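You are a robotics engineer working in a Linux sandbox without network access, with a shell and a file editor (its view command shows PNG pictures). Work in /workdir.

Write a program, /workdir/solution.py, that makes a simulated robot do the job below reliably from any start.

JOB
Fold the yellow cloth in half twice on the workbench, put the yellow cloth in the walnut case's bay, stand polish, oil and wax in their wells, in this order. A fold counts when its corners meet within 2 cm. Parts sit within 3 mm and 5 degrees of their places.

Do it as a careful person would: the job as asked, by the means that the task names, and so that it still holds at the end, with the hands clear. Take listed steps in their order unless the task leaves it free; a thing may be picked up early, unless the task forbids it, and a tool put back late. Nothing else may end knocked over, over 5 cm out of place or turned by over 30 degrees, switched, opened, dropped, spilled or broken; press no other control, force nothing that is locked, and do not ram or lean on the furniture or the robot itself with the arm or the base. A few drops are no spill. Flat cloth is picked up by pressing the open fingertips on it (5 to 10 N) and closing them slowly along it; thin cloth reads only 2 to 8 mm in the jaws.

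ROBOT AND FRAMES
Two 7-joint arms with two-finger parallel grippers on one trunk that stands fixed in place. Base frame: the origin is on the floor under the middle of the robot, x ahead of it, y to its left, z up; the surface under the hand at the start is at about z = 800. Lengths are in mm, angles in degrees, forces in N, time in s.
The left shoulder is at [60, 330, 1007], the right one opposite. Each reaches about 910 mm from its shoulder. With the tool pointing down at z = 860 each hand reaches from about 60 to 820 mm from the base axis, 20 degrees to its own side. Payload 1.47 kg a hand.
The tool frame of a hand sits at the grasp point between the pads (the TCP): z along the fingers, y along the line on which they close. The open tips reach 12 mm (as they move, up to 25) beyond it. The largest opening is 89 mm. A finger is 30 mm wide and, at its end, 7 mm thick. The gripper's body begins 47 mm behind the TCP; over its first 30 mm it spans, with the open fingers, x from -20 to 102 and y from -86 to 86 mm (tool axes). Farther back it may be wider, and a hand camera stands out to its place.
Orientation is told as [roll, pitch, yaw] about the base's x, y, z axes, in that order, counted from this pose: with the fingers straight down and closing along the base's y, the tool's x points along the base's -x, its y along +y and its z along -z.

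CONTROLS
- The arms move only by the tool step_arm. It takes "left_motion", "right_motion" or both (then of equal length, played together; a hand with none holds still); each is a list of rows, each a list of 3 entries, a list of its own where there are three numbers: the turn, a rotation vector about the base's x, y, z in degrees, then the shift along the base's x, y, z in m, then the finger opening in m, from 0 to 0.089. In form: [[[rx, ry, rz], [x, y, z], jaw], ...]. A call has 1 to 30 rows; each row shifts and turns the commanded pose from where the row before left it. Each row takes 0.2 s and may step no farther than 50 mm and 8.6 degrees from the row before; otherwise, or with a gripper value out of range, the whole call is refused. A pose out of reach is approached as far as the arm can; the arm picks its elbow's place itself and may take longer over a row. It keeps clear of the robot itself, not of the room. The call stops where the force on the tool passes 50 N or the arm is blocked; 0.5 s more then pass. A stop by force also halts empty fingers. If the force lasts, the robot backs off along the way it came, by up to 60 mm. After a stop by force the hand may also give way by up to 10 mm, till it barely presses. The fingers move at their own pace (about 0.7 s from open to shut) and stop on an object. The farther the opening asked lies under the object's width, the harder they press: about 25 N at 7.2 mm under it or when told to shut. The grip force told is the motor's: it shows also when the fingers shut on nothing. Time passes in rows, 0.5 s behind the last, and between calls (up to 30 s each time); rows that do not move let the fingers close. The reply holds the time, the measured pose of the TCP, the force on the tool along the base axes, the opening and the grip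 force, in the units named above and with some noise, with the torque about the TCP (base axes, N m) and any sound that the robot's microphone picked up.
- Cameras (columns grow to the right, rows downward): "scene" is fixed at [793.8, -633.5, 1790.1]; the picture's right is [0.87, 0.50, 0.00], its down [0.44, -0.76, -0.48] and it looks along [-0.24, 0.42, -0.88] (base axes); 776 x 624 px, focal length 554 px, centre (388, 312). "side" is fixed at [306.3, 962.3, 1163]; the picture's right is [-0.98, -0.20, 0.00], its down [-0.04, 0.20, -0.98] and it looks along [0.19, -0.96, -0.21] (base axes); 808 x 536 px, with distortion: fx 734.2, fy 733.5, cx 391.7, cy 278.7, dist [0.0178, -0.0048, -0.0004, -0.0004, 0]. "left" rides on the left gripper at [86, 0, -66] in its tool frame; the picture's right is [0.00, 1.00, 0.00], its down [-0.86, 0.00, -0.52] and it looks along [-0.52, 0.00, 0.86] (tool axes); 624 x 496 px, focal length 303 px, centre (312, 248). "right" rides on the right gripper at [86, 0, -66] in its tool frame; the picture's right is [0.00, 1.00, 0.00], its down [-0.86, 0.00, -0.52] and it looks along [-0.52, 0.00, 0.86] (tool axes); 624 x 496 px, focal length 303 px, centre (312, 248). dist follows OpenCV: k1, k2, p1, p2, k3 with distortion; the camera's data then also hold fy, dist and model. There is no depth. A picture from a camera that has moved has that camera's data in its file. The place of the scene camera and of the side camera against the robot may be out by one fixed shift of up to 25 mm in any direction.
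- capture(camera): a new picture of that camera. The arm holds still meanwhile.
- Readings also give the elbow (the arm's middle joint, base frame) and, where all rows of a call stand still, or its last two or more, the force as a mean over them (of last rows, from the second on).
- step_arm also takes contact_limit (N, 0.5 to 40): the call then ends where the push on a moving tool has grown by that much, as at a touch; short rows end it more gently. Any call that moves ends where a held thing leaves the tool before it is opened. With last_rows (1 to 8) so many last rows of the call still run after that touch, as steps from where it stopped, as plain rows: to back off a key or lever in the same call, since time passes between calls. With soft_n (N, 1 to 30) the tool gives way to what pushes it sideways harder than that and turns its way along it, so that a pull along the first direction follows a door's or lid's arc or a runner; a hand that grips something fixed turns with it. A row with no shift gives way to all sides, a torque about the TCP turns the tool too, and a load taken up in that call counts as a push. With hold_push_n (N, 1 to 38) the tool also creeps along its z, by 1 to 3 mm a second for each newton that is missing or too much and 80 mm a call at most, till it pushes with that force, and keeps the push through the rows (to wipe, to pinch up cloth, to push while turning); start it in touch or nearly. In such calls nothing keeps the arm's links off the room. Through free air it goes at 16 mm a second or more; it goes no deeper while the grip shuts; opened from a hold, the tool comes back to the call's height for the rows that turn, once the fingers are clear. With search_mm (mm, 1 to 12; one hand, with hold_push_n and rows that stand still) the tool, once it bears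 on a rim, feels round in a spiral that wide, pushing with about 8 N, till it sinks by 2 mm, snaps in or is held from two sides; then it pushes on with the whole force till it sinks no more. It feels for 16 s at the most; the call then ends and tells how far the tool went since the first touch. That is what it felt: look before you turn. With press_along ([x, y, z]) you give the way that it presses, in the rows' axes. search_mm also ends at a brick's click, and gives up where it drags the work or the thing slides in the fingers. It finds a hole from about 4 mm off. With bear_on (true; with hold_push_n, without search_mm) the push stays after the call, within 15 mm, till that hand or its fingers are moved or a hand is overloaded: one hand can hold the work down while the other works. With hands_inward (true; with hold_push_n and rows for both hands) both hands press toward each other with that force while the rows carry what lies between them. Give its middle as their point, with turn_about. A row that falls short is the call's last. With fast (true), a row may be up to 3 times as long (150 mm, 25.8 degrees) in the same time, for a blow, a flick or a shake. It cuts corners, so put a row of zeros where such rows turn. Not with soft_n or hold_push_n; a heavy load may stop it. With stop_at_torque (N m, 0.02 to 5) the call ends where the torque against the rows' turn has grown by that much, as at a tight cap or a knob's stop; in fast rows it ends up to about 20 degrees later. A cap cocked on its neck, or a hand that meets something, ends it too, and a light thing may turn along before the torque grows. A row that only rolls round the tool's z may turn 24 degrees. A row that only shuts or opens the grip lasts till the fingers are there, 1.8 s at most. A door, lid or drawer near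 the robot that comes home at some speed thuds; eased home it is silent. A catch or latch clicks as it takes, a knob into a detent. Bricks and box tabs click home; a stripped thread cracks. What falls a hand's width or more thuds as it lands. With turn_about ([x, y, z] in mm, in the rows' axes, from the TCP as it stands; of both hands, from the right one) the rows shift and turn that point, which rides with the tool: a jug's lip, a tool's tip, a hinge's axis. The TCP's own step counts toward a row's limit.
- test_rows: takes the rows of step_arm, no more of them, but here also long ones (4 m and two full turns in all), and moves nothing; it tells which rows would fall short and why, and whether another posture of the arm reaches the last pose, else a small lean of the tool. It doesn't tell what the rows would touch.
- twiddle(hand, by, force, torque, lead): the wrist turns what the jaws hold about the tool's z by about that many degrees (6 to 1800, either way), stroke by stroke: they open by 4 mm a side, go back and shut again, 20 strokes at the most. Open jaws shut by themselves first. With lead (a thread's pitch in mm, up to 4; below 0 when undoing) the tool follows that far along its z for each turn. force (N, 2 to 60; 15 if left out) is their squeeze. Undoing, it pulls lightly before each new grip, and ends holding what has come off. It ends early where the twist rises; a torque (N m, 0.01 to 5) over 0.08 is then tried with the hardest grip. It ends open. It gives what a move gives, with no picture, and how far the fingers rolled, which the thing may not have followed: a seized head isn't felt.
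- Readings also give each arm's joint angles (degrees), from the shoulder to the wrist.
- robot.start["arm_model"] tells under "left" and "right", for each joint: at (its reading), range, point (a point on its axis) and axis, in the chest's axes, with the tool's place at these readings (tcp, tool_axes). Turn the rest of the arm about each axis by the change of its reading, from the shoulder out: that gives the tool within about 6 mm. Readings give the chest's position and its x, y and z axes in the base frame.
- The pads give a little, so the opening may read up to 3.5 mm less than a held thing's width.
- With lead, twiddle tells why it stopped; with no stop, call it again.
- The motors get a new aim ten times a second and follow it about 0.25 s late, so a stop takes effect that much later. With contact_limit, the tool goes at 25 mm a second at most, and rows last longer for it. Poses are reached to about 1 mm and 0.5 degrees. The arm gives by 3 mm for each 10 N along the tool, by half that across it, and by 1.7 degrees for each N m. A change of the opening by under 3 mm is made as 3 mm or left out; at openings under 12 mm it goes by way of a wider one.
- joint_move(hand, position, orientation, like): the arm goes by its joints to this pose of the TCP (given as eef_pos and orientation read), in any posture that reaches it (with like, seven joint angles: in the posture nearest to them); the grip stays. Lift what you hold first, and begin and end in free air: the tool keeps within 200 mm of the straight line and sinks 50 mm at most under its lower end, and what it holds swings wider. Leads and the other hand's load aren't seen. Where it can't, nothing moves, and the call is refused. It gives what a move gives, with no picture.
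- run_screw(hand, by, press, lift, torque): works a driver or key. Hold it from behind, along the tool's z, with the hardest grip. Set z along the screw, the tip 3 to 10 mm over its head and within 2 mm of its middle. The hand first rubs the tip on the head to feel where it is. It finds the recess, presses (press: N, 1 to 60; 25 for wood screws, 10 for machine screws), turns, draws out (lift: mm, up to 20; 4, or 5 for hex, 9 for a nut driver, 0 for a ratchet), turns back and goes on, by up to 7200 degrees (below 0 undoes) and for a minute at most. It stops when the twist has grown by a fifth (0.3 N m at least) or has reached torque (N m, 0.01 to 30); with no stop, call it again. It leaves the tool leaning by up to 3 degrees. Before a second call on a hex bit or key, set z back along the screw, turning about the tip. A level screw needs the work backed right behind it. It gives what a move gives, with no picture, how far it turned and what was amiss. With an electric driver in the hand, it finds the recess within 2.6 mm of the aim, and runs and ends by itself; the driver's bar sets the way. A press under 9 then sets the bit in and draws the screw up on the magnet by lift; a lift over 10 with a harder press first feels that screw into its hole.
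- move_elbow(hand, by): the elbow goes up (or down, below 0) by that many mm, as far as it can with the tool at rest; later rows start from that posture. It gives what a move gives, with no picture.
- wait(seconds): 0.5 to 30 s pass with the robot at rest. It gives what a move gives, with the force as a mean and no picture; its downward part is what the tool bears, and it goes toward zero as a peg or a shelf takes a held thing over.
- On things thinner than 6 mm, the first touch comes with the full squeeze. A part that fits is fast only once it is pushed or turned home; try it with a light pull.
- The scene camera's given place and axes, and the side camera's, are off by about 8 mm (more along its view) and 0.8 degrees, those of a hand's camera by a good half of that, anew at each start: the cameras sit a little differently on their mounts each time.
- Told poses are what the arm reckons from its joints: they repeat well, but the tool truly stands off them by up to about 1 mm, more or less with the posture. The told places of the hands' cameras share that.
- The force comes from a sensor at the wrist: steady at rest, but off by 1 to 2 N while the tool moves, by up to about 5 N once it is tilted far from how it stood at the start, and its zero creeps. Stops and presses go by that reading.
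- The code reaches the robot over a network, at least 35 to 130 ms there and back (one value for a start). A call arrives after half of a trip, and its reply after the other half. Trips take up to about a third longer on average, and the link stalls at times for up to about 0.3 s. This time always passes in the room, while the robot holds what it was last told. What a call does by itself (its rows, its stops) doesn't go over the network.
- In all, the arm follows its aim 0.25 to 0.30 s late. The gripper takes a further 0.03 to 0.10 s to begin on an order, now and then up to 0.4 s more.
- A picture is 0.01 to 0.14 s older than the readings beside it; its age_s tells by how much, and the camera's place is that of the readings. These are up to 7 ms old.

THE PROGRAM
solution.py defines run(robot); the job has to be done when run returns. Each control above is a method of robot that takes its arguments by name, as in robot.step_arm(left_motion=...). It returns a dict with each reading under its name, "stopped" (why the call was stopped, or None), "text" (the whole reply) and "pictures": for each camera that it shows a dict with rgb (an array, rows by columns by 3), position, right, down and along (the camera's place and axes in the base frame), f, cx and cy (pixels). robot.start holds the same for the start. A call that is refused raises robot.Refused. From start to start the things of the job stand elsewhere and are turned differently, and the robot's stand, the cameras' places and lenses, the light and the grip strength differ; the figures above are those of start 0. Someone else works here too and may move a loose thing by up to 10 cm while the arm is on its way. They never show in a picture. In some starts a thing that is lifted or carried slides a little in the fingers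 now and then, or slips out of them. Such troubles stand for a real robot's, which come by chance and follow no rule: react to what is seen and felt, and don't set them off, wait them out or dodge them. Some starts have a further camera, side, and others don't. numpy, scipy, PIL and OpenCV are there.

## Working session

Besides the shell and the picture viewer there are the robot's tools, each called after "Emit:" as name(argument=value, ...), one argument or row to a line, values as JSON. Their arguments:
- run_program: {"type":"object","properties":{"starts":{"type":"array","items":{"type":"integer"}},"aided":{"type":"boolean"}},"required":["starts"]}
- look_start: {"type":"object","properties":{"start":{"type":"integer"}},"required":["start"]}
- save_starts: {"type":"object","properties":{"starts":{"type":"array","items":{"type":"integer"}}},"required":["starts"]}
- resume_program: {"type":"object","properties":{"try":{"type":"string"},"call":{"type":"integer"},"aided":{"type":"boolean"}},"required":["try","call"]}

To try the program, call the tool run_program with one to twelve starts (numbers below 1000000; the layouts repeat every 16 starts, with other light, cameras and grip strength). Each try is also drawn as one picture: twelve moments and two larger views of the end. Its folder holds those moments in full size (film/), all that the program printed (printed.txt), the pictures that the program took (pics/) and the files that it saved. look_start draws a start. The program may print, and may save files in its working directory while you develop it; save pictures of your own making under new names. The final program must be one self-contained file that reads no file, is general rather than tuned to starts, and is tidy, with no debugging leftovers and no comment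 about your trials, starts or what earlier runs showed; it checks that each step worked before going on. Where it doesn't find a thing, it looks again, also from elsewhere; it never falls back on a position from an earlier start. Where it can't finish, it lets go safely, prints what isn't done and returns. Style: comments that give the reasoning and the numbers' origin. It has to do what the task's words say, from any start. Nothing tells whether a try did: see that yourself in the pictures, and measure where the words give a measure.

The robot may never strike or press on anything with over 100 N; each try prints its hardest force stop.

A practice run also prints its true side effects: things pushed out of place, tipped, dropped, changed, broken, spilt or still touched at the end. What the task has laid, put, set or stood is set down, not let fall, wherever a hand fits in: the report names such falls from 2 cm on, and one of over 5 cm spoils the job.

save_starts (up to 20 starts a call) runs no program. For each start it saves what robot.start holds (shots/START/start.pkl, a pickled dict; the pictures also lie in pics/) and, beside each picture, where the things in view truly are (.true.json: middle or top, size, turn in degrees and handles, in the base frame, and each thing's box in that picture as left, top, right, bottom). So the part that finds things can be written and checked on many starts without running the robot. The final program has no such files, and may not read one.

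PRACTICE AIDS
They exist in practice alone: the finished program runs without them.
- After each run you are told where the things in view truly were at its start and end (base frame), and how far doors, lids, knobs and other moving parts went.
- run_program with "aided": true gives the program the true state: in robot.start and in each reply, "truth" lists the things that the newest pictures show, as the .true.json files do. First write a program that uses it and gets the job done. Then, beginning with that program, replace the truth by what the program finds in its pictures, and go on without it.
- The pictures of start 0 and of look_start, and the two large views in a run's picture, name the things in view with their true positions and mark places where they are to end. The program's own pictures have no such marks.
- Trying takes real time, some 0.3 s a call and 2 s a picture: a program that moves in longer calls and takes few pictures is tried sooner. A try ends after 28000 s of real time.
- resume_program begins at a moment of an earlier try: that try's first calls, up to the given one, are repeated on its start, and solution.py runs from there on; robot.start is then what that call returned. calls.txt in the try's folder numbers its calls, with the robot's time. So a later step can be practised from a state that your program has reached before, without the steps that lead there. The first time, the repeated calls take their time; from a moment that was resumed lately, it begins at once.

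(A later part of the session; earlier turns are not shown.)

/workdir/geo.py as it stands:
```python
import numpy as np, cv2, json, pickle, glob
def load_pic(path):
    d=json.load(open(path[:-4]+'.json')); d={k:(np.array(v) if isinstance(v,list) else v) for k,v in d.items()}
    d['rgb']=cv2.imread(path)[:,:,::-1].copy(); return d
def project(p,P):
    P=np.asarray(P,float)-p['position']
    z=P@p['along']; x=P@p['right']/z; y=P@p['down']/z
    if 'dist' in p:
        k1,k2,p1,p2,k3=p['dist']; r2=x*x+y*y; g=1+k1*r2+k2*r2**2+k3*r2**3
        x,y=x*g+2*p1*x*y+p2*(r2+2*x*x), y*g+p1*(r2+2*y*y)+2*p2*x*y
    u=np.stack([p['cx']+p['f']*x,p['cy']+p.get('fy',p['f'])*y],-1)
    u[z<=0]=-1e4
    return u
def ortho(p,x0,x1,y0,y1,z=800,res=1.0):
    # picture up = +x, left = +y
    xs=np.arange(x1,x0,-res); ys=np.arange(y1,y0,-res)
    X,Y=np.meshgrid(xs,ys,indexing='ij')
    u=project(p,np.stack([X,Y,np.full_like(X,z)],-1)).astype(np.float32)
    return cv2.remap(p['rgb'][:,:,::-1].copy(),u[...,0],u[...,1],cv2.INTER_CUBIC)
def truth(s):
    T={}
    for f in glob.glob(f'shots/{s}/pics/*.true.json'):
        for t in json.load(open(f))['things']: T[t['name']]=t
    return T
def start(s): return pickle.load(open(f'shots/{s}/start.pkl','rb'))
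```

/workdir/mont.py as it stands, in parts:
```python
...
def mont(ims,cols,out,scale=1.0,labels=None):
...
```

```bash
cd /workdir && cat parts/f_cloth.py; cat x1.py; cat seq.py; ls parts
```

```text
class Folder:
    """Spreads the cloth, folds it twice and draws it into the bay."""
    HELD = 0.9          # a pleat of one layer reads 1.9 mm in the jaws, empty jaws about 0

    def __init__(self, shop):
        self.shop, self.arms = shop, shop.arms
        # The cloth is worked on left of the case, as near the robot's middle as there is room.
        self.edge = shop.case[1] + CASE[0] / 2
        self.spot = vec(shop.front + 190, max(self.edge + 215, 0))
        self.place = self.spot + vec(170, 200)

    def outline(self, distance=480):
        """The cloth's whole outline, seen from above where it was last known to be."""
        looks = [self.place] + [self.spot + vec(100, y) for y in (0, 300, -300)]
        for _ in range(7):
            if not looks:
                break
            target = looks.pop(0)
            hand = "left" if target[1] > self.spot[1] + 120 else "right"
            view = self.shop.look(hand, at(target, BENCH), distance)
            found, whole = cloth_outline(view, target)
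            if found is not None:
                self.place = rectangle(found)[0]
                if whole:
                    shot(view, found)  #D
                    return evenly(found)
                looks.insert(0, self.place)
            distance = max(distance, 520)
        raise Unfinished("the cloth was not found")

    def pinch(self, spots, yaws, width, push=6):
        """Presses the open fingertips on the cloth and shuts them. Tells which hands hold it."""
        arms, plan = self.arms, {}
        for hand, spot in spots.items():
            axes = leaned(hand, at(spot, BENCH + TIP), euler(0, 0, yaws[hand]))
            plan[hand] = [dict(p=at(spot - TIP * axes[:2, 2], 890), roll=0, pitch=0, yaw=yaws[hand], jaw=width)]
        for hand in set(HANDS) - set(spots):
            plan[hand] = [self.shop.aside(hand, self.spot[1] - 100)]
        if not arms.travel(plan):
            return []
        arms.move({hand: [dict(z=836, pace=28)] for hand in spots})
        arms.move({hand: [dict(rows=6)] for hand in spots}, hold_push_n=push)
        arms.move({hand: [dict(jaw=0, rows=2)] for hand in spots}, hold_push_n=push)
        arms.move({hand: [dict(z=842)] for hand in spots})
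        return [hand for hand in spots if arms.width(hand) > self.HELD]

    def let_go(self, hands):
        self.arms.move({hand: [dict(jaw=36), dict(z=self.arms.aim[hand][2] + 75, pace=38)] for hand in hands})

    def swing(self, middle, line, z):
        """Way points that bring both hands up to z, then about `middle`, with the line from the
        right hand to the left one headed `line`. They keep their distance and turn with it."""
        left, right = (self.arms.aim[hand] for hand in HANDS)
        start, between = (left[:2] + right[:2]) / 2, left[:2] - right[:2]
        angle, half = line - heading(between), np.linalg.norm(between) / 2
        legs = 1 + int(abs(angle) / 15)
        plan = {}
        for hand, sign in zip(HANDS, (1, -1)):
            plan[hand] = [dict(z=z, pace=40)] + [
                dict(p=at(start + (middle - start) * t + sign * half * direction(heading(between) + angle * t), z),
                     yaw=self.arms.aim[hand][5] + angle * t, pace=40) for t in np.arange(1, legs + 1) / legs]
        return plan

    def lay(self, hands, toward, length, run):
        """Lays down what hangs `length` long from the fingertips while the hands go `run` along
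        `toward`. The hem is drawn along as it touches, so that it trails and is not tucked under."""
        rest = BENCH + TIP
        spare = run - length
        way = ((0.6 * spare + 15, length - 20), (run - 35, 30), (run, 8))
        self.arms.travel({hand: [dict(rows=2)] + [dict(p=at(self.arms.aim[hand][:2] + toward * s, rest + h), pace=27)
                                                  for s, h in way] for hand in hands})

    def hang(self, tip):
        """Hangs the cloth from one tip and lays it down at full length: its own corners then jut out."""
        spot = tip.place + tip.inward * 27
        yaw = self.arms.yaw_for("left", spot, heading(tip.inward) + 90, prefer=150)
        if not self.pinch({"left": spot}, {"left": yaw}, 44):
            self.let_go(["left"])
            return []
        toward = direction(80)
        start = self.spot - toward * 235
        self.arms.travel({"left": [dict(z=1050), dict(p=at(start, 1225), yaw=170)]})
        self.lay(["left"], toward, 370, 430)
        self.let_go(["left"])
        self.place = self.spot
        return [self.arms.aim["left"][:2].copy()]

    def shake_out(self, rim, left, right, hem):
        """Lifts the cloth by two tips, pulls it taut between them and lays it down."""
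        line = unit(left.place - right.place)
        outward = left_of(line) * np.sign((left.place - rim.mean(0)) @ left_of(line))
        if hem:
            width, inset = V['hem']
            spots = {"left": left.place - line * 18 - outward * inset, "right": right.place + line * 18 - outward * inset}
        else:
            width, spots = 36, {"left": left.place + left.inward * 33, "right": right.place + right.inward * 33}
        yaws = {hand: self.arms.yaw_for(hand, spots[hand], heading(line), prefer=heading(line) + flip)
                for hand, flip in zip(HANDS, (180, 0))}
        if len(self.pinch(spots, yaws, width)) < 2:
            self.let_go(HANDS)
            return []
        # The side that was lifted leads, so the cloth keeps its face and its hem is not turned over.
        toward = vec(np.sign(outward @ left_of(line)) * -1, 0)
        length, run = (272, 330 if toward[0] > 0 else 380) if hem else (300, 345 if toward[0] > 0 else 400)
        end = self.spot + toward * 135
        self.arms.travel(self.swing(end - toward * run, 90, BENCH + TIP + length + 25))
        slack = (CLOTH + 5 - self.arms.aim["left"][1] + self.arms.aim["right"][1]) / 2
        if not hem and slack > 0:
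            self.arms.move({hand: [dict(p=self.arms.aim[hand][:3] + vec(0, sign * slack, 0), pace=10)]
                            for hand, sign in zip(HANDS, (1, -1))}, contact_limit=3)
            self.arms.move({hand: [dict(p=self.arms.aim[hand][:3] - vec(0, sign * 4, 0))]
                            for hand, sign in zip(HANDS, (1, -1))})
        self.lay(HANDS, toward, length, run)
        self.let_go(HANDS)
        self.place = self.spot
        return [self.arms.aim[hand][:2].copy() for hand in HANDS]

    def best_pair(self, rim, found, held):
        """The two tips most likely to be neighbouring corners of the cloth: score, left tip,
        right tip, and whether a whole straight hem lies between them."""
        pairs = [(0.0, None, None, False)]
        for left, right in itertools.combinations(sorted(found, key=lambda tip: -tip.place[1]), 2):
            span = np.linalg.norm(left.place - right.place)
            if not 175 < span < CLOTH + 20:
                continue
            off = min(bulge(rim, left, right), bulge(rim, right, left))
            hem = span > 265 and off < 14 and min(left.square, right.square) > 0.3
            # What hung lowest is most often a corner, and lies farthest from where the hands let go.
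            trailing = sum(min([250] + [np.linalg.norm(tip.place - p) for p in held]) for tip in (left, right)) / 500
            strain = sum(max(stretch(hand, at(tip.place, BENCH + TIP), DOWN) - 630, 0)
                         for hand, tip in zip(HANDS, (left, right)))
            score = (left.square + right.square + 0.6 * hem + 0.8 * trailing + span / 600
                     - off / 150 - strain / 60)
            pairs.append((score, left, right, hem))
        return max(pairs, key=lambda pair: pair[0])

    def spread(self):
        """Lifts and lays the cloth until it lies flat. Gives its four sides and the place of the
        hem that was held last, which keeps a low ridge."""
        held = []
        for attempt in range(14):
            rim = self.outline()
            found, sides = tips(rim), four_sides(rim)
            if len(held) == 2 and sides:
                short = CLOTH - min(np.linalg.norm(side.end - side.start) for side in sides)
                log('flat?', area(rim) / CLOTH ** 2, [int(np.linalg.norm(s.end - s.start)) for s in sides], [int(s.wobble) for s in sides], [int(s.blunt[0]) for s in sides])  #D
                if (area(rim) > 0.9 * CLOTH ** 2 and short < 20 + attempt
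                        and max(max(side.blunt) for side in sides) < 9 + attempt):
                    return sides, np.mean(held, 0)
            score, left, right, hem = self.best_pair(rim, found, held)
            log('pair', score, hem, [(t.place.astype(int).tolist(), round(t.square, 1)) for t in (left, right) if t])  #D
            if score > 1.5 and area(rim) > 0.3 * CLOTH ** 2:
                held = self.shake_out(rim, left, right, hem)
            else:
                middle = rim.mean(0)
                held = self.hang(max(found, key=lambda tip: tip.square + np.linalg.norm(tip.place - middle) / 200
                                     + min([250] + [np.linalg.norm(tip.place - p) for p in held]) / 300
                                     + np.random.rand() / 3))
        raise Unfinished("the cloth could not be spread")

    def fold_once(self, sides, ridge):
        """Lifts the cloth along its middle line, parallel to the ridged hem, so that both halves
        hang, and lays them down together after a quarter turn, the long way running from the robot."""
        k = int(np.argmax([(side.start + side.end - 2 * ridge) @ side.outward for side in sides]))
        width, inset = V['m1']
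        spots = []
        for side, corner in ((sides[(k + 1) % 4], sides[k].end), (sides[k - 1], sides[k].start)):
            other = side.start + side.end - corner
            # Most of what the ridge takes up comes out again as it hangs.
            half = (0.7 * CLOTH + 0.3 * np.linalg.norm(other - corner)) / 2
            spots.append(corner + unit(other - corner) * half - side.outward * inset)
        spots = dict(zip(HANDS, sorted(spots, key=lambda spot: -spot[1])))
        yaw = heading(spots["left"] - spots["right"])
        if len(self.pinch(spots, dict.fromkeys(HANDS, yaw), width)) < 2:
            self.let_go(HANDS)
            return False
        end = vec(self.shop.front + 180, max(self.edge + 60, -40))
        self.arms.travel(self.swing(end + vec(0, 220), 180, 985))
        self.lay(HANDS, vec(0, -1), 130, 220)
        self.let_go(HANDS)
        self.place = end + vec(0, 60)
        return True

    def fold_again(self, sides):
        """The same across the folded cloth; it is laid down before the bay, the new fold toward it."""
        free, spine = (max(sides, key=lambda side: sign * side.outward[1]) for sign in (1, -1))
        width, inset, push = V['m2']
        spots = {"left": (free.start + free.end) / 2 - free.outward * inset,
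                 "right": (spine.start + spine.end) / 2 - spine.outward * 17}
        line = heading(spots["left"] - spots["right"])
        held = self.pinch(spots, {"left": line + 180, "right": line}, width, push)
        if len(held) < 2:
            self.let_go(HANDS)
            return False
        toward = direction(self.shop.case[2] + 90)
        bay = placed(BAY_MIDDLE, self.shop.case)
        end = bay - toward * (bay[0] - self.shop.front - 190)
        self.arms.travel(self.swing(end - toward * 190, heading(toward) + 90, 985))
        self.lay(HANDS, toward, 128, 190)
        self.let_go(HANDS)
        self.place = end - toward * 60
        return True
def run(robot):
    robot=SPY[0]=Spy(robot)
    variants(robot,hem=[(40,17),(30,12),(28,21)],m1=[(36,24),(44,20),(28,22)],m2=[(44,17,6),(44,9,8),(36,17,8)])
    shop=Shop(robot); shop.survey(); f=Folder(shop)
    try:
        if f.fold_once(*f.spread()):
            log('FOLD1'); sides=four_sides(f.outline(380))
            if f.fold_again(sides):
                log('FOLD2'); f.outline(300)
    except Unfinished as e: log('unfinished',e)
import sys,glob,cv2,numpy as np,mont,re
# seq.py run starts... : one row per start
run=sys.argv[1]; rows=[]; cols=int(sys.argv[2]); sc=float(sys.argv[3]); ims=[]; lab=[]
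for s in sys.argv[4:]:
    fs=sorted(glob.glob(f'runs/{run}_start{s}/L*.png'))
    ims+=[cv2.imread(f) for f in fs]; lab+=[f'{s}.{i}' for i in range(len(fs))]
    while len(ims)%cols: ims.append(np.zeros((10,10,3),np.uint8)); lab.append('')
mont.mont(ims,cols,'v/a.png',sc,lab)
a_core.py
c_see.py
d_rigid.py
dev.py
dev2.py
e_shop.py
f_cloth.py
```

```bash
cd /workdir && ls runs/016_start11 | head -30; tail -32 runs/016_start11/log.txt | cut -c1-260; ls runs/016_start11/pics | tail -3; python3 - <<'E'
import json,glob
f=sorted(glob.glob('runs/016_start11/pics/*.json'))[-2:]
for x in f: print(x, open(x).read()[:900])
E
```

```text
L00.png
L01.png
L02.png
L03.png
L04.png
L05.png
L06.png
L07.png
L08.png
L09.png
L10.png
L11.png
calls.txt
film
film.png
log.txt
pics
printed.txt
solution.py
#98 t=269.2(6s) l[519.5, 273.1, 842.3] [0, 0, -90] F[0.7, 0.0, -0.1] w2.2 g7| r[519.9, 16.4, 841.6] [0, 0, 90] F[-0.3, 0.2, 0.2] w2.2 g4| 
#99 t=272.6(17s) l[245.5, 268.3, 1121.6] [0, 0, -90] F[0.6, -0.1, -0.6] w2.2 g7| r[248.2, 11.3, 1120.9] [0, 0, 90] F[-0.5, -0.2, -0.4] w2.2 g3| 
#100 t=277.4(24s) l[576.7, 268.4, 832.8] [0, 0, -90] F[0.4, 0.0, -0.4] w2.2 g7| r[578.6, 11.3, 831.6] [0, 0, 90] F[-0.7, -0.1, 0.2] w2.2 g3| 
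#101 t=279.4(5s) l[576.8, 268.2, 907.4] [0, 0, -90] F[0.2, 0.0, -0.3] w36.3 g0| r[578.6, 11.6, 906.6] [0, 0, 90] F[-0.5, 0.0, 0.3] w35.5 g0| 
#102 t=283.1(4s) l[329.9, 469.8, 1079.8] [0, 0, -90] F[0.4, 0.0, -0.4] w36.3 g0| r[379.5, 140.2, 1190.6] [0, 17, 180] F[-1.1, 0.5, -0.4] w88.8 g0| 
#103 cap right [[319, -14, 801], [598, -4, 806], [588, 283, 805], [314, 282, 801]] 0.98 818.0
  dist
flat? 0.99 [286, 295, 290, 290] [0, 1, 1, 8] [9, 9, 7, 10]
#104 t=289.7(9s) l[454.2, 265.7, 890.9] [0, 0, 90] F[0.6, 0.2, -0.3] w42.5 g0| r[459.0, 12.8, 889.6] [0, 0, 91] F[-0.4, -0.2, 0.1] w42.9 g0| 
#105 t=290.8(1s) l[454.1, 265.7, 836.8] [0, 0, 90] F[0.6, 0.0, 0.0] w42.5 g0| r[459.0, 13.1, 835.7] [0, 0, 91] F[-0.4, 0.2, 0.5] w42.9 g0| 
#106 t=292.6(5s) l[455.6, 265.5, 825.2] [0, 0, 90] F[-1.8, 0.7, 7.9] w42.9 g2| r[459.5, 13.5, 824.8] [0, 0, 91] F[-1.8, -0.9, 6.7] w43.3 g1| 
#107 t=299.5(30s) l[455.7, 265.6, 826.0] [0, 0, 90] F[0.0, 0.6, 5.2] w1.9 g28| r[459.9, 14.0, 825.7] [0, 0, 90] F[-0.5, 0.0, 5.0] w1.9 g10| 
#108 t=301.1(9s) l[455.4, 266.1, 842.7] [0, 0, 90] F[0.1, 0.0, -0.4] w1.9 g28| r[458.6, 12.4, 842.4] [0, 0, 91] F[-0.4, -0.1, 0.0] w1.9 g10| 
#109 t=305.8(29s) l[305.8, 206.5, 986.0] [0, 0, -180] F[1.4, 0.3, -0.2] w1.9 g28| r[559.3, 205.4, 986.7] [-10, 10, 179] F[-1.6, 0.1, -0.8] w1.9 g10| 
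#110 t=310.0(27s) l[304.8, -12.7, 834.1] [0, 0, -180] F[0.5, 0.5, -0.4] w1.9 g28| r[559.2, -14.2, 833.9] [0, 0, -180] F[-0.6, -0.1, 0.1] w1.9 g11| 
#111 t=311.2(6s) l[304.5, -11.5, 907.5] [0, 0, -180] F[0.6, 0.5, -0.2] w35.9 g0| r[558.2, -13.9, 908.1] [0, 0, -180] F[-0.1, -0.2, -0.4] w35.9 g0| 
FOLD1
#112 t=314.4(6s) l[330.1, 374.7, 1079.3] [0, 0, -180] F[0.3, 0.0, -0.4] w35.9 g0| r[369.8, 47.0, 1092.6] [0, 17, -180] F[-1.0, 0.3, -0.6] w88.4 g0| 
#113 cap right [[581, 109, 813], [579, 117, 810], [288, 107, 803], [293, 87, 810]] 0.52 817.0
  dist 10:8 32:21
#114 t=318.1(6s) l[435.0, 100.2, 888.3] [0, 0, -91] F[0.5, 2.8, 0.6] w45.1 g0| r[435.6, -9.6, 890.6] [0, 0, 89] F[-0.3, -3.0, -0.2] w44.0 g0| 
#115 t=319.1(3s) l[435.4, 99.8, 834.6] [0, 0, -91] F[0.2, 3.1, 0.0] w45.1 g0| r[435.2, -9.5, 837.0] [0, 0, 89] F[0.3, -3.1, -0.4] w44.0 g0| 
#116 t=321.5(12s) l[435.7, 100.2, 825.5] [0, 0, -91] F[-0.3, 4.6, 9.0] w44.4 g1| r[435.7, -9.1, 825.2] [0, 0, 89] F[-0.3, -3.6, 2.6] w44.0 g0| 
#117 t=332.3(64s) l[436.6, 100.0, 826.7] [0, -1, -90] F[0.1, 4.2, 6.0] w4.8 g6| r[436.2, -8.6, 826.6] [0, -1, 89] F[-1.2, -4.6, 6.6] w3.7 g9| 
#118 t=333.2(9s) l[434.8, 99.8, 841.5] [0, -1, -91] F[-0.7, 2.8, 0.7] w4.8 g6| r[434.4, -9.5, 841.0] [0, 0, 89] F[0.3, -3.0, -1.2] w3.7 g9| 
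#119 t=336.0(34s) l[252.9, -109.5, 984.8] [0, 0, -92] F[1.0, 1.8, -1.1] w4.8 g5| r[251.6, -218.2, 985.6] [0, -1, 88] F[-1.1, -1.9, 0.8] w3.7 g9| 
#120 t=339.0(29s) l[443.3, -116.8, 833.9] [0, 0, -92] F[0.6, 2.2, -0.3] w4.8 g6| r[441.5, -225.9, 834.6] [0, 0, 88] F[-1.1, -2.1, 1.9] w4.1 g9| 
#121 t=340.7(6s) l[443.4, -116.1, 907.6] [0, 0, -92] F[0.6, 2.8, -0.8] w35.9 g0| r[441.0, -225.5, 908.4] [0, 0, 88] F[-0.9, -2.8, 0.0] w35.9 g0| 
FOLD2
#122 t=343.7(4s) l[327.7, 199.4, 1079.7] [0, 0, -92] F[0.6, 0.0, -0.5] w35.9 g0| r[320.3, -167.5, 1011.7] [0, 17, -180] F[-1.0, 0.4, -0.8] w88.4 g0| 
#123 cap right [[311, -102, 801], [320, -98, 801], [312, -103, 813], [316, -114, 816]] 0.26 819.0
  dist 10:9 20:12 21:15 30:19 31:22 32:12
145_right.png
157_right.json
157_right.png
runs/016_start11/pics/145_right.json {"position": [433.7, 47.2, 1181.6], "right": [0.0021, -1.0, -0.0025], "down": [-0.97, -0.0027, 0.2432], "along": [-0.2432, 0.0019, -0.97], "f": 302.7, "cx": 312.0, "cy": 248.0, "age_s": 0.032}
runs/016_start11/pics/157_right.json {"position": [384.3, -166.1, 1101.1], "right": [0.0015, -1.0, 0.003], "down": [-0.9695, -0.0007, 0.2453], "along": [-0.2453, -0.0033, -0.9695], "f": 302.7, "cx": 312.0, "cy": 248.0, "age_s": 0.033}
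```

```bash
cd /workdir && python3 seq.py 016 8 0.5 9 11 12 1 && python3 -c "
import cv2;print(cv2.imread('v/a.png').shape)"
```

```text
(1508, 1724, 3)
```

View /workdir/v/a.png

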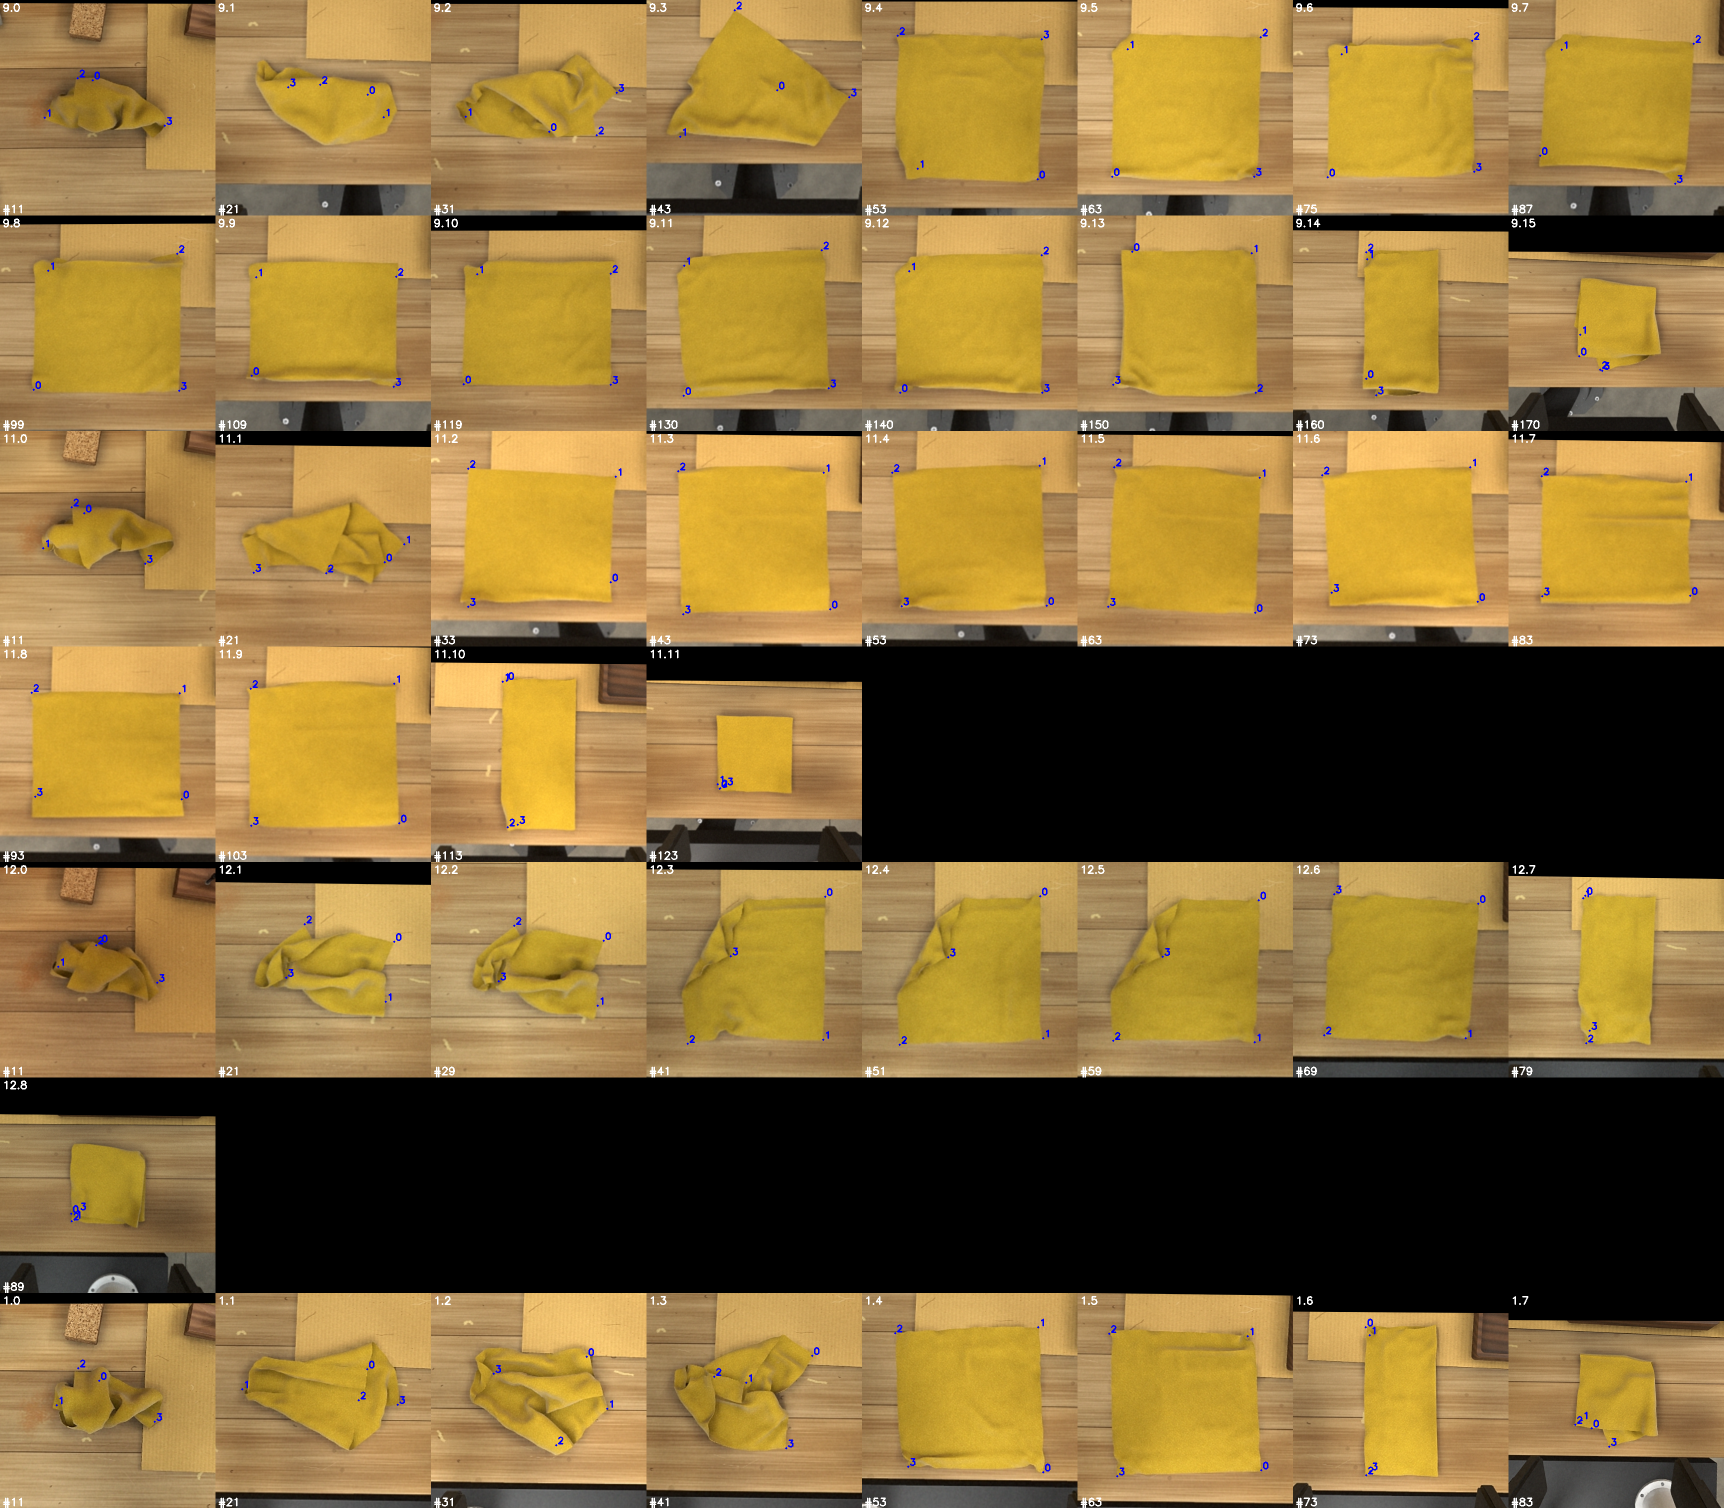

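```bash
cd /workdir && grep -E "cap right \[\[|pair|flat" runs/016_start9/log.txt | cut -c1-150 | tail -36; python3 - <<'E'
import cv2,numpy as np,mont
ims=[]
for i,(r,c) in zip((4,5,6,8,9,11,12,13),[(300,10)]+[(30,30)]*7):
    im=cv2.imread(f'runs/016_start9/L{i:02d}.png')
    if i==13: r,c=10,270
    ims.append(cv2.resize(im[r:r+130,c:c+130],None,fx=2.5,fy=2.5,interpolation=cv2.INTER_CUBIC))
mont.mont(ims,4,'v/a.png',1.0,[str(i) for i in (4,5,6,8,9,11,12,13)])
E
```

```text
#31 cap right [[460, 48, 802], [490, 215, 827], [453, -47, 801], [538, -87, 810]] 0.4 846.0
pair 1.87 False [([514, 232], np.float64(0.6)), ([456, -43], np.float64(0.6))]
#43 cap right [[449, -45, 811], [356, 149, 803], [609, 40, 804], [435, -189, 808]] 0.66 825.0
flat? 0.66 [281, 265, 144, 330] [11, 6, 26, 7] [13, 2, 1, 32]
pair 3.23 True [([607, 40], np.float64(1.0)), ([435, -185], np.float64(0.7))]
#53 cap right [[359, -139, 801], [380, 101, 801], [646, 141, 801], [639, -147, 815]] 0.95 815.0
flat? 0.98 [285, 282, 289, 294] [11, 3, 2, 4] [9, 22, 7, 6]
pair 2.88 True [([363, -136], np.float64(0.5)), ([641, -147], np.float64(1.0))]
#63 cap right [[338, 146, 801], [593, 115, 801], [617, -151, 804], [338, -138, 811]] 0.96 816.0
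flat? 0.99 [286, 289, 289, 292] [3, 5, 1, 1] [22, 6, 20, 1]
pair 2.16 False [([623, 108], np.float64(0.0)), ([616, -149], np.float64(0.9))]
#75 cap right [[375, 157, 801], [621, 129, 801], [648, -132, 804], [386, -136, 803]] 0.87 826.0
flat? 0.91 [264, 291, 261, 284] [0, 4, 2, 13] [4, 3, 14, 1]
pair 2.24 False [([379, 154], np.float64(1.0)), ([390, -128], np.float64(0.1))]
#87 cap right [[363, 139, 801], [575, 96, 804], [587, -168, 804], [307, -131, 806]] 0.88 819.0
flat? 0.9 [259, 291, 256, 292] [2, 8, 1, 1] [23, 1, 2, 3]
pair 2.04 False [([605, 89], np.float64(0.0)), ([586, -164], np.float64(0.9))]
#99 cap right [[383, 161, 801], [621, 132, 801], [655, -126, 804], [381, -130, 803]] 0.89 829.0
flat? 0.91 [265, 290, 256, 290] [3, 2, 1, 13] [7, 8, 7, 4]
pair 2.9 True [([390, 161], np.float64(0.5)), ([385, -125], np.float64(0.6))]
#109 cap right [[353, 141, 801], [550, 132, 807], [551, -148, 805], [331, -143, 801]] 0.8 827.0
flat? 0.82 [237, 289, 231, 292] [1, 8, 2, 2] [8, 11, 1, 1]
pair 3.31 True [([573, 143], np.float64(0.7)), ([576, -150], np.float64(0.8))]
#119 cap right [[407, 155, 801], [627, 128, 814], [628, -139, 807], [406, -139, 801]] 0.81 824.0
flat? 0.86 [247, 295, 245, 287] [2, 1, 2, 5] [10, 6, 3, 2]
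pair 3.5 True [([410, 152], np.float64(0.8)), ([409, -135], np.float64(0.9))]
#130 cap right [[329, 146, 801], [589, 145, 801], [620, -130, 807], [344, -144, 801]] 0.94 816.0
flat? 0.96 [283, 289, 272, 293] [4, 3, 3, 1] [23, 9, 1, 4]
pair 2.52 True [([331, 141], np.float64(0.6)), ([346, -143], np.float64(0.8))]
#140 cap right [[336, 141, 801], [579, 123, 801], [611, -142, 808], [336, -143, 801]] 0.9 826.0
flat? 0.92 [255, 287, 279, 295] [1, 2, 3, 3] [26, 0, 1, 4]
pair 3.04 True [([337, -139], np.float64(1.0)), ([611, -140], np.float64(0.6))]
#150 cap right [[622, 113, 801], [619, -126, 810], [340, -134, 802], [356, 151, 804]] 0.89 815.0
flat? 0.91 [261, 285, 268, 292] [1, 9, 14, 1] [8, 1, 16, 12]
#160 cap right [[364, 91, 808], [603, 89, 808], [617, 91, 807], [331, 71, 816]] 0.49 829.0
#170 cap right [[364, -242, 801], [407, -244, 807], [337, -284, 801], [335, -288, 806]] 0.29 832.0
```

View /workdir/v/a.png

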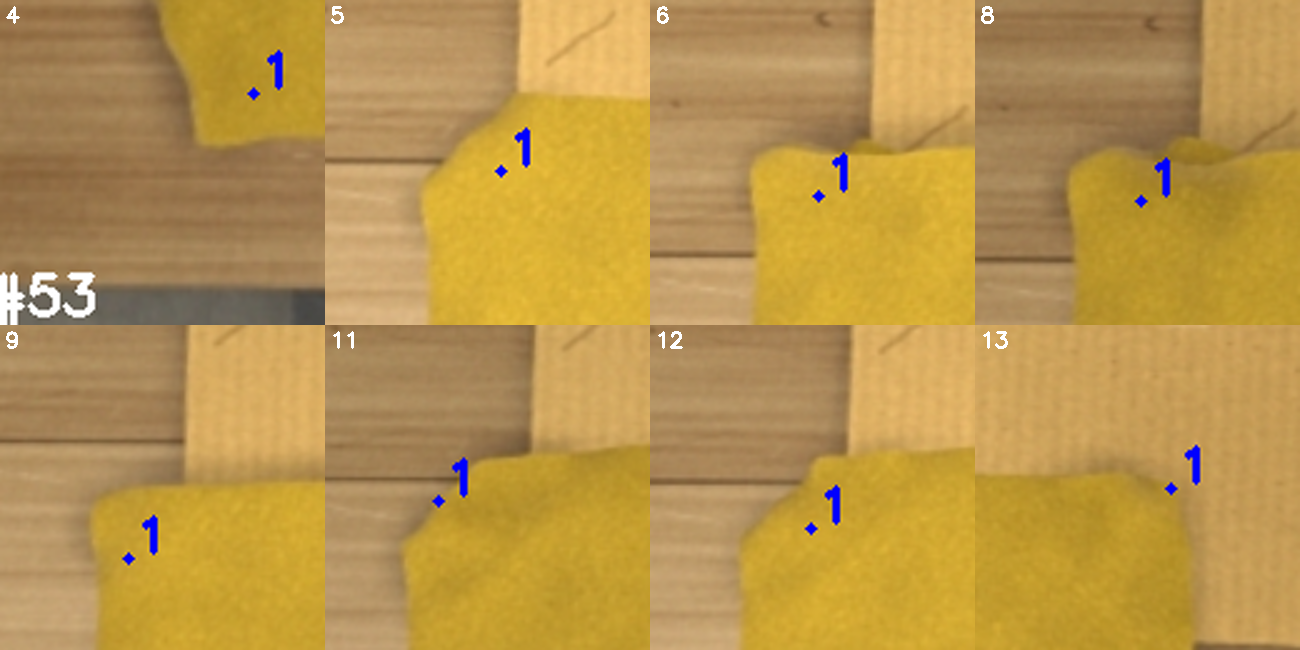

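```bash
cd /workdir && ls; ls runs | sed 's/_start.*//' | uniq -c; grep -l "polish" *.py old/*.py 2>/dev/null; for r in 012 013 014 015; do d=$(ls -d runs/${r}_start* | head -1); echo $d; ls $d/pics | grep png | wc -l; tail -12 $d/solution.py | cut -c1-200; done
```

```text
e1.py
e10.py
e11.py
e12.py
e13.py
e2.py
e3.py
e4.py
e5.py
e6.py
e7.py
e8.py
e9.py
ecommon.py
geo.py
lib.py
log.txt
mk.sh
mont.py
old
parts
pics
runs
seq.py
shots
show.sh
solution.py
start0
t1.py
t2.py
t3.py
t4.py
t5.py
t6.py
t7.py
t8.py
t9.py
v
x1.py
      1 002
      6 003
      8 004
      1 005
      1 006
      1 007
      1 008
      1 009
      1 010
      1 011
      1 012
      1 013
      1 014
      6 015
     10 016
solution.py
t5.py
t7.py
runs/012_start14
7
    robot.capture(camera=h)
    z=g.aim[h][2]
    g.move({h:[pose(z+1.5,R1,jaw=W/2,rows=3),dict(rows=1)]})
    robot.capture(camera=h)
    g.move({h:[pose(z+2,R2,jaw=0,rows=3),dict(rows=1)]})
    robot.capture(camera=h)
    g.move({h:[dict(p=at(p-d*20,900),roll=0),dict(p=at(p-d*70,1010)),dict(rows=2)]})
    robot.capture(camera='side')
    g.move({h:[dict(z=975),dict(p=at(p-d*20,945),pace=20),dict(p=at(p+d*50,870),pace=20),dict(p=at(p+d*70,838),pace=15)]})
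    robot.capture(camera=h)
    g.move({h:[dict(jaw=40),dict(z=900)]})
    look(g,h,m+d*70,300,'L3'); report(g)
runs/013_start14
5
    g.move({h:[dict(rows=5)] for h in P},hold_push_n=PUSH)
    g.move({h:[dict(jaw=0,rows=2)] for h in P},hold_push_n=PUSH)
    g.move({h:[dict(z=840)] for h in P})
    robot.capture(camera='left');robot.capture(camera='right')
    d=left_of(e)
    g.move({h:[dict(p=at(P[h]-d*0,900)),dict(p=at(P[h]-d*80,995)),dict(rows=3)] for h in P})
    g.move({'left':[dict(p=g.aim['left'][:3]+at(e*12,0))],'right':[dict(p=g.aim['right'][:3]-at(e*12,0))]},contact_limit=3)
    robot.capture(camera='side')
    P={h:g.aim[h][:2]+d*80 for h in P}
    g.move({h:[dict(p=at(P[h]-d*50,965),pace=15),dict(p=at(P[h]+d*70,855),pace=25),dict(p=at(P[h]+d*110,834),pace=20)] for h in P})
    g.move({h:[dict(jaw=40),dict(z=900)] for h in HANDS})
    look(g,'left',c,400,'L3',{'right':[dict(p=vec(330,-300,1050))]}); report(g)
runs/014_start14
5

def run(robot):
    robot=Spy(robot); g=Arms(robot)
    def rows(L): return [[[0,0,0],[v/1000 for v in r],0] for r in L]
    def shake(L):
        robot.step_arm(left_motion=rows(L),right_motion=rows(L),fast=True)
        robot.wait(seconds=0.7); robot.capture(camera='side')
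    robot.wait(seconds=3); robot.capture(camera='side')
    robot.step_arm(left_motion=rows([[0,0,40]]*3),right_motion=rows([[0,0,40]]*3))
    shake([[0,100,0],[0,-100,0]]*3)
    shake([[0,0,100],[0,0,-100]]*3)
    shake([[0,100,0],[0,100,0],[0,-100,0],[0,-100,0]]*2)
runs/015_start16
13
def run(robot):
    robot=Spy(robot); g=Arms(robot); T=robot.T
    p=g.position('right')
    g.move({'right':[dict(p=vec(min(p[0],330),p[1],1100)),dict(p=vec(330,-330,1100),yaw=270)]})
    t=vec(500,150,800)
    for dist,yaw,pitch in ((400,0,10),(330,90,35),(330,270,0),(550,180,17)):
        g.move({'left':[eye(t,dist,yaw,pitch)]}); robot.capture(camera='left')
    c=vec(*T['walnut case']['centre']); w=vec(c[0],c[1]-100,830)
    g.move({'left':[dict(p=vec(350,400,1100),pitch=0)]})
    for tt,dist,yaw,pitch in ((vec(c[0],c[1],830),380,180,17),(w,280,90,35),(w,280,270,0),(w-vec(0,45,0),260,270,17),(w-vec(0,45,0),260,180,17)):
        g.move({'right':[eye(tt,dist,yaw,pitch)]}); robot.capture(camera='right')
    import pickle; pickle.dump(T,open('T.pkl','wb'))
```

```bash
cd /workdir && cat t7.py | head -60; ls -d runs/015*; ls runs/015_start16/pics; cat runs/014_start14/log.txt | cut -c1-200; python3 - <<'E'
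import pickle
T=pickle.load(open('/workdir/runs/015_start16/T.pkl','rb'))
for k,v in T.items():
    if any(w in k for w in ('polish','oil','wax','case','hex','card','drill')): print(v)
print(list(T))
E
```

```text
import geo,glob,pickle,time,sys,mont
exec(''.join(open(f'parts/{p}.py').read() for p in ('a_core','c_see','d_rigid')))
np.set_printoptions(suppress=True,linewidth=200,precision=2)
C=pickle.load(open('v/calib.pkl','rb')); ims=[]; N=('guitar polish bottle','fretboard oil bottle','fret wax tin')
for d in sorted(C):
    T=pickle.load(open(d+'/T.pkl','rb'))
    v=View(geo.load_pic(sorted(glob.glob(d+'/pics/*right.png'))[-1]),C[d]); L=log_colours(v); w=woody(v); base=np.median(L[w],0); out=[]
    for n,q in zip(N,PARTS):
        c=vec(*T[n]['centre'][:2]); z=804+q.height
        im=-v.rgb[...,2].astype(float) if q.name=='wax' else v.rgb[...,:2].max(2)
        f=fit_edges(v,im,z,circle(q.cap),c,15,0.5,scales=(0.9,1,1.1)); out+=[q.name,f.pose[:2]-c,round(f.pose[3]*q.cap,1),round(f.share,2)]
        G=Grid(c,40,0.4); a=G.draw(v,z)[:,:,::-1].copy()
        for p in G.cells(placed(f.model,f.pose)[:,:2]): a[int(p[1]),int(p[0])]=(255,0,255)
        ims.append(a)
        s=at(c+(unit(v.origin[:2]-c)*(q.width/2-3) if q.name!='wax' else 0),z-(26 if q.name!='wax' else 0)); px=v.pixels(s).astype(int); l=L[px[1],px[0]]-base
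        out+=['col',vec(l[0],l[0]-l[1],l[0]-l[2])]
    print(d[-7:],*out)
mont.mont(ims,9,'v/a.png',1)
runs/015_start16
runs/015_start21
runs/015_start28
runs/015_start35
runs/015_start4
runs/015_start9
000_left.json
000_left.png
000_right.json
000_right.png
000_scene.json
000_scene.png
000_side.json
000_side.png
005_left.json
005_left.png
008_left.json
008_left.png
011_left.json
011_left.png
013_left.json
013_left.png
017_right.json
017_right.png
020_right.json
020_right.png
023_right.json
023_right.png
025_right.json
025_right.png
027_right.json
027_right.png
#1 t=146.5(19s) l[553.0, 83.4, 994.7] [0, 0, -175] F[-0.2, 0.2, -0.1] w1.9 g28| r[319.5, 63.6, 995.4] [0, 0, 5] F[0.2, 0.3, -0.1] w1.9 g3| 
#2 cap side [[580, 84, 838], [568, 81, 840], [287, 70, 846], [305, 94, 860]] 0.1 984.0
#3 t=148.0(10s) l[552.6, 83.2, 1115.3] [0, 0, -175] F[-0.5, -0.1, 0.0] w1.9 g28| r[319.6, 63.3, 1115.2] [0, 0, 5] F[0.1, 0.2, -0.1] w1.9 g3| 
#4 t=150.7(21s) l[551.9, 81.0, 1115.3] [0, 0, -175] F[-0.5, -0.8, -0.1] w1.9 g28| r[319.7, 62.8, 1115.6] [0, 0, 5] F[-0.1, 0.1, -0.3] w1.9 g3| 
#5 t=152.0(8s) l[552.7, 83.8, 1115.1] [0, 0, -175] F[-0.4, -0.2, -0.2] w1.9 g28| r[319.9, 63.3, 1115.4] [0, 0, 5] F[0.1, 0.4, -0.5] w1.9 g4| 
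#6 cap side [[582, 84, 959], [570, 89, 959], [289, 68, 965], [303, 78, 972]] 0.08 1105.0
#7 t=153.9(13s) l[551.9, 83.4, 1202.2] [0, 0, -175] F[-0.2, -0.3, -0.3] w1.9 g28| r[319.7, 62.8, 1214.8] [0, 0, 5] F[0.2, 0.2, -0.1] w1.9 g4| 
#8 t=155.4(8s) l[552.0, 83.5, 1202.0] [0, 0, -175] F[-0.3, -0.2, -0.3] w1.9 g28| r[319.8, 62.8, 1214.7] [0, 0, 5] F[0.0, 0.3, -0.2] w1.9 g3| 
#9 cap side [[576, 76, 1045], [564, 81, 1046], [284, 65, 1066], [298, 74, 1073]] 0.09 1203.0
#10 t=157.1(13s) l[551.6, 183.5, 1202.0] [0, 0, -175] F[-1.1, -0.3, 0.5] w1.9 g28| r[318.9, 143.0, 1214.2] [0, 0, 5] F[0.7, 0.5, -0.1] w1.9 g4| 
#11 t=158.4(7s) l[551.5, 183.4, 1201.9] [0, 0, -175] F[-1.1, -0.2, 0.2] w1.9 g28| r[318.9, 142.7, 1214.3] [0, 0, 5] F[1.0, 0.4, -0.4] w1.9 g4| 
#12 cap side [[574, 175, 1045], [563, 179, 1046], [285, 143, 1065], [298, 154, 1073]] 0.08 1203.0
{'name': "walnut case's bay", 'top': [559.0, -274.0, 812.0], 'size': [190.0, 184.0], 'yaw': -92.0}
{'name': 'walnut case', 'centre': [558.0, -314.0, 818.0], 'size': [284.0, 200.0, 28.0], 'yaw': -92.0, 'tilt': 0, 'foot_top_z': [804.0, 832.0]}
{'name': 'guitar polish bottle', 'centre': [623.0, -512.0, 854.0], 'size': [35.0, 35.0, 100.0], 'yaw': -89.0, 'tilt': 0, 'foot_top_z': [804.0, 904.0]}
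{'name': 'fretboard oil bottle', 'centre': [548.0, -509.0, 846.0], 'size': [27.0, 27.0, 85.0], 'yaw': -86.0, 'tilt': 0, 'foot_top_z': [804.0, 889.0]}
{'name': 'fret wax tin', 'centre': [473.0, -506.0, 822.0], 'size': [48.0, 48.0, 37.0], 'yaw': -92.0, 'tilt': 0, 'foot_top_z': [804.0, 841.0]}
{'name': 'cardboard sheet', 'centre': [622.0, -236.0, 802.0], 'size': [780.0, 350.0, 4.0], 'yaw': -92.0, 'tilt': 0, 'foot_top_z': [800.0, 804.0]}
{'name': 'drill chuck', 'centre': [650.0, -850.0, 1132.0], 'moves': 'turns', 'axis': [0.0, 0.0, -1.0], 'pivot': [650.0, -850.0, 1139.0], 'now': -0.2, 'shut_open': [0.0, 360.0]}
{'name': 'oil dish', 'centre': [740.0, 610.0, 817.0], 'size': [100.0, 98.0, 34.0], 'yaw': -90.0, 'tilt': 0, 'foot_top_z': [800.0, 834.0]}
{'name': 'finishing oil bottle', 'centre': [620.0, 620.0, 874.0], 'size': [58.0, 58.0, 148.0], 'yaw': -80.0, 'tilt': 0, 'foot_top_z': [800.0, 948.0]}
{'name': 'long hex key', 'centre': [699.0, -505.0, 814.0], 'size': [92.0, 20.0, 134.0], 'yaw': -14.0, 'tilt': 90, 'foot_top_z': [804.0, 824.0]}
{'name': 'drill press table', 'centre': [645.0, -856.0, 954.0], 'moves': 'slides', 'axis': [0.0, 0.0, -1.0], 'now': 0.0, 'shut_open': [0.0, 40.0]}
['yellow cloth', 'workbench', "walnut case's bay", 'walnut case', 'guitar polish bottle', 'fretboard oil bottle', 'fret wax tin', 'black neck bolt', 'mahogany trial block', 'cardboard sheet', 'pencil', 'plywood board', 'drill chuck', 'grip mat', 'right bench drawer', 'sanding block', 'hard felt block', 'vise jaw', 'oil dish', 'vise handle', 'finishing oil bottle', 'steel threaded insert', 'brass threaded insert', 'long hex key', 'maple offcut', 'pine block', 'drill press table']
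```

```bash
cd /workdir && python3 - <<'E'
import cv2,glob,mont
fs=sorted(glob.glob('runs/015_start16/pics/*right.png'))
gs=[sorted(glob.glob(d+'/pics/*right.png'))[-2] for d in sorted(glob.glob('runs/015_start*'))[1:3]]
print(fs)
mont.mont([cv2.imread(f) for f in fs[-4:]+gs],3,'v/a.png',0.9,['']*6)
E
```

```text
['runs/015_start16/pics/000_right.png', 'runs/015_start16/pics/017_right.png', 'runs/015_start16/pics/020_right.png', 'runs/015_start16/pics/023_right.png', 'runs/015_start16/pics/025_right.png', 'runs/015_start16/pics/027_right.png']
```

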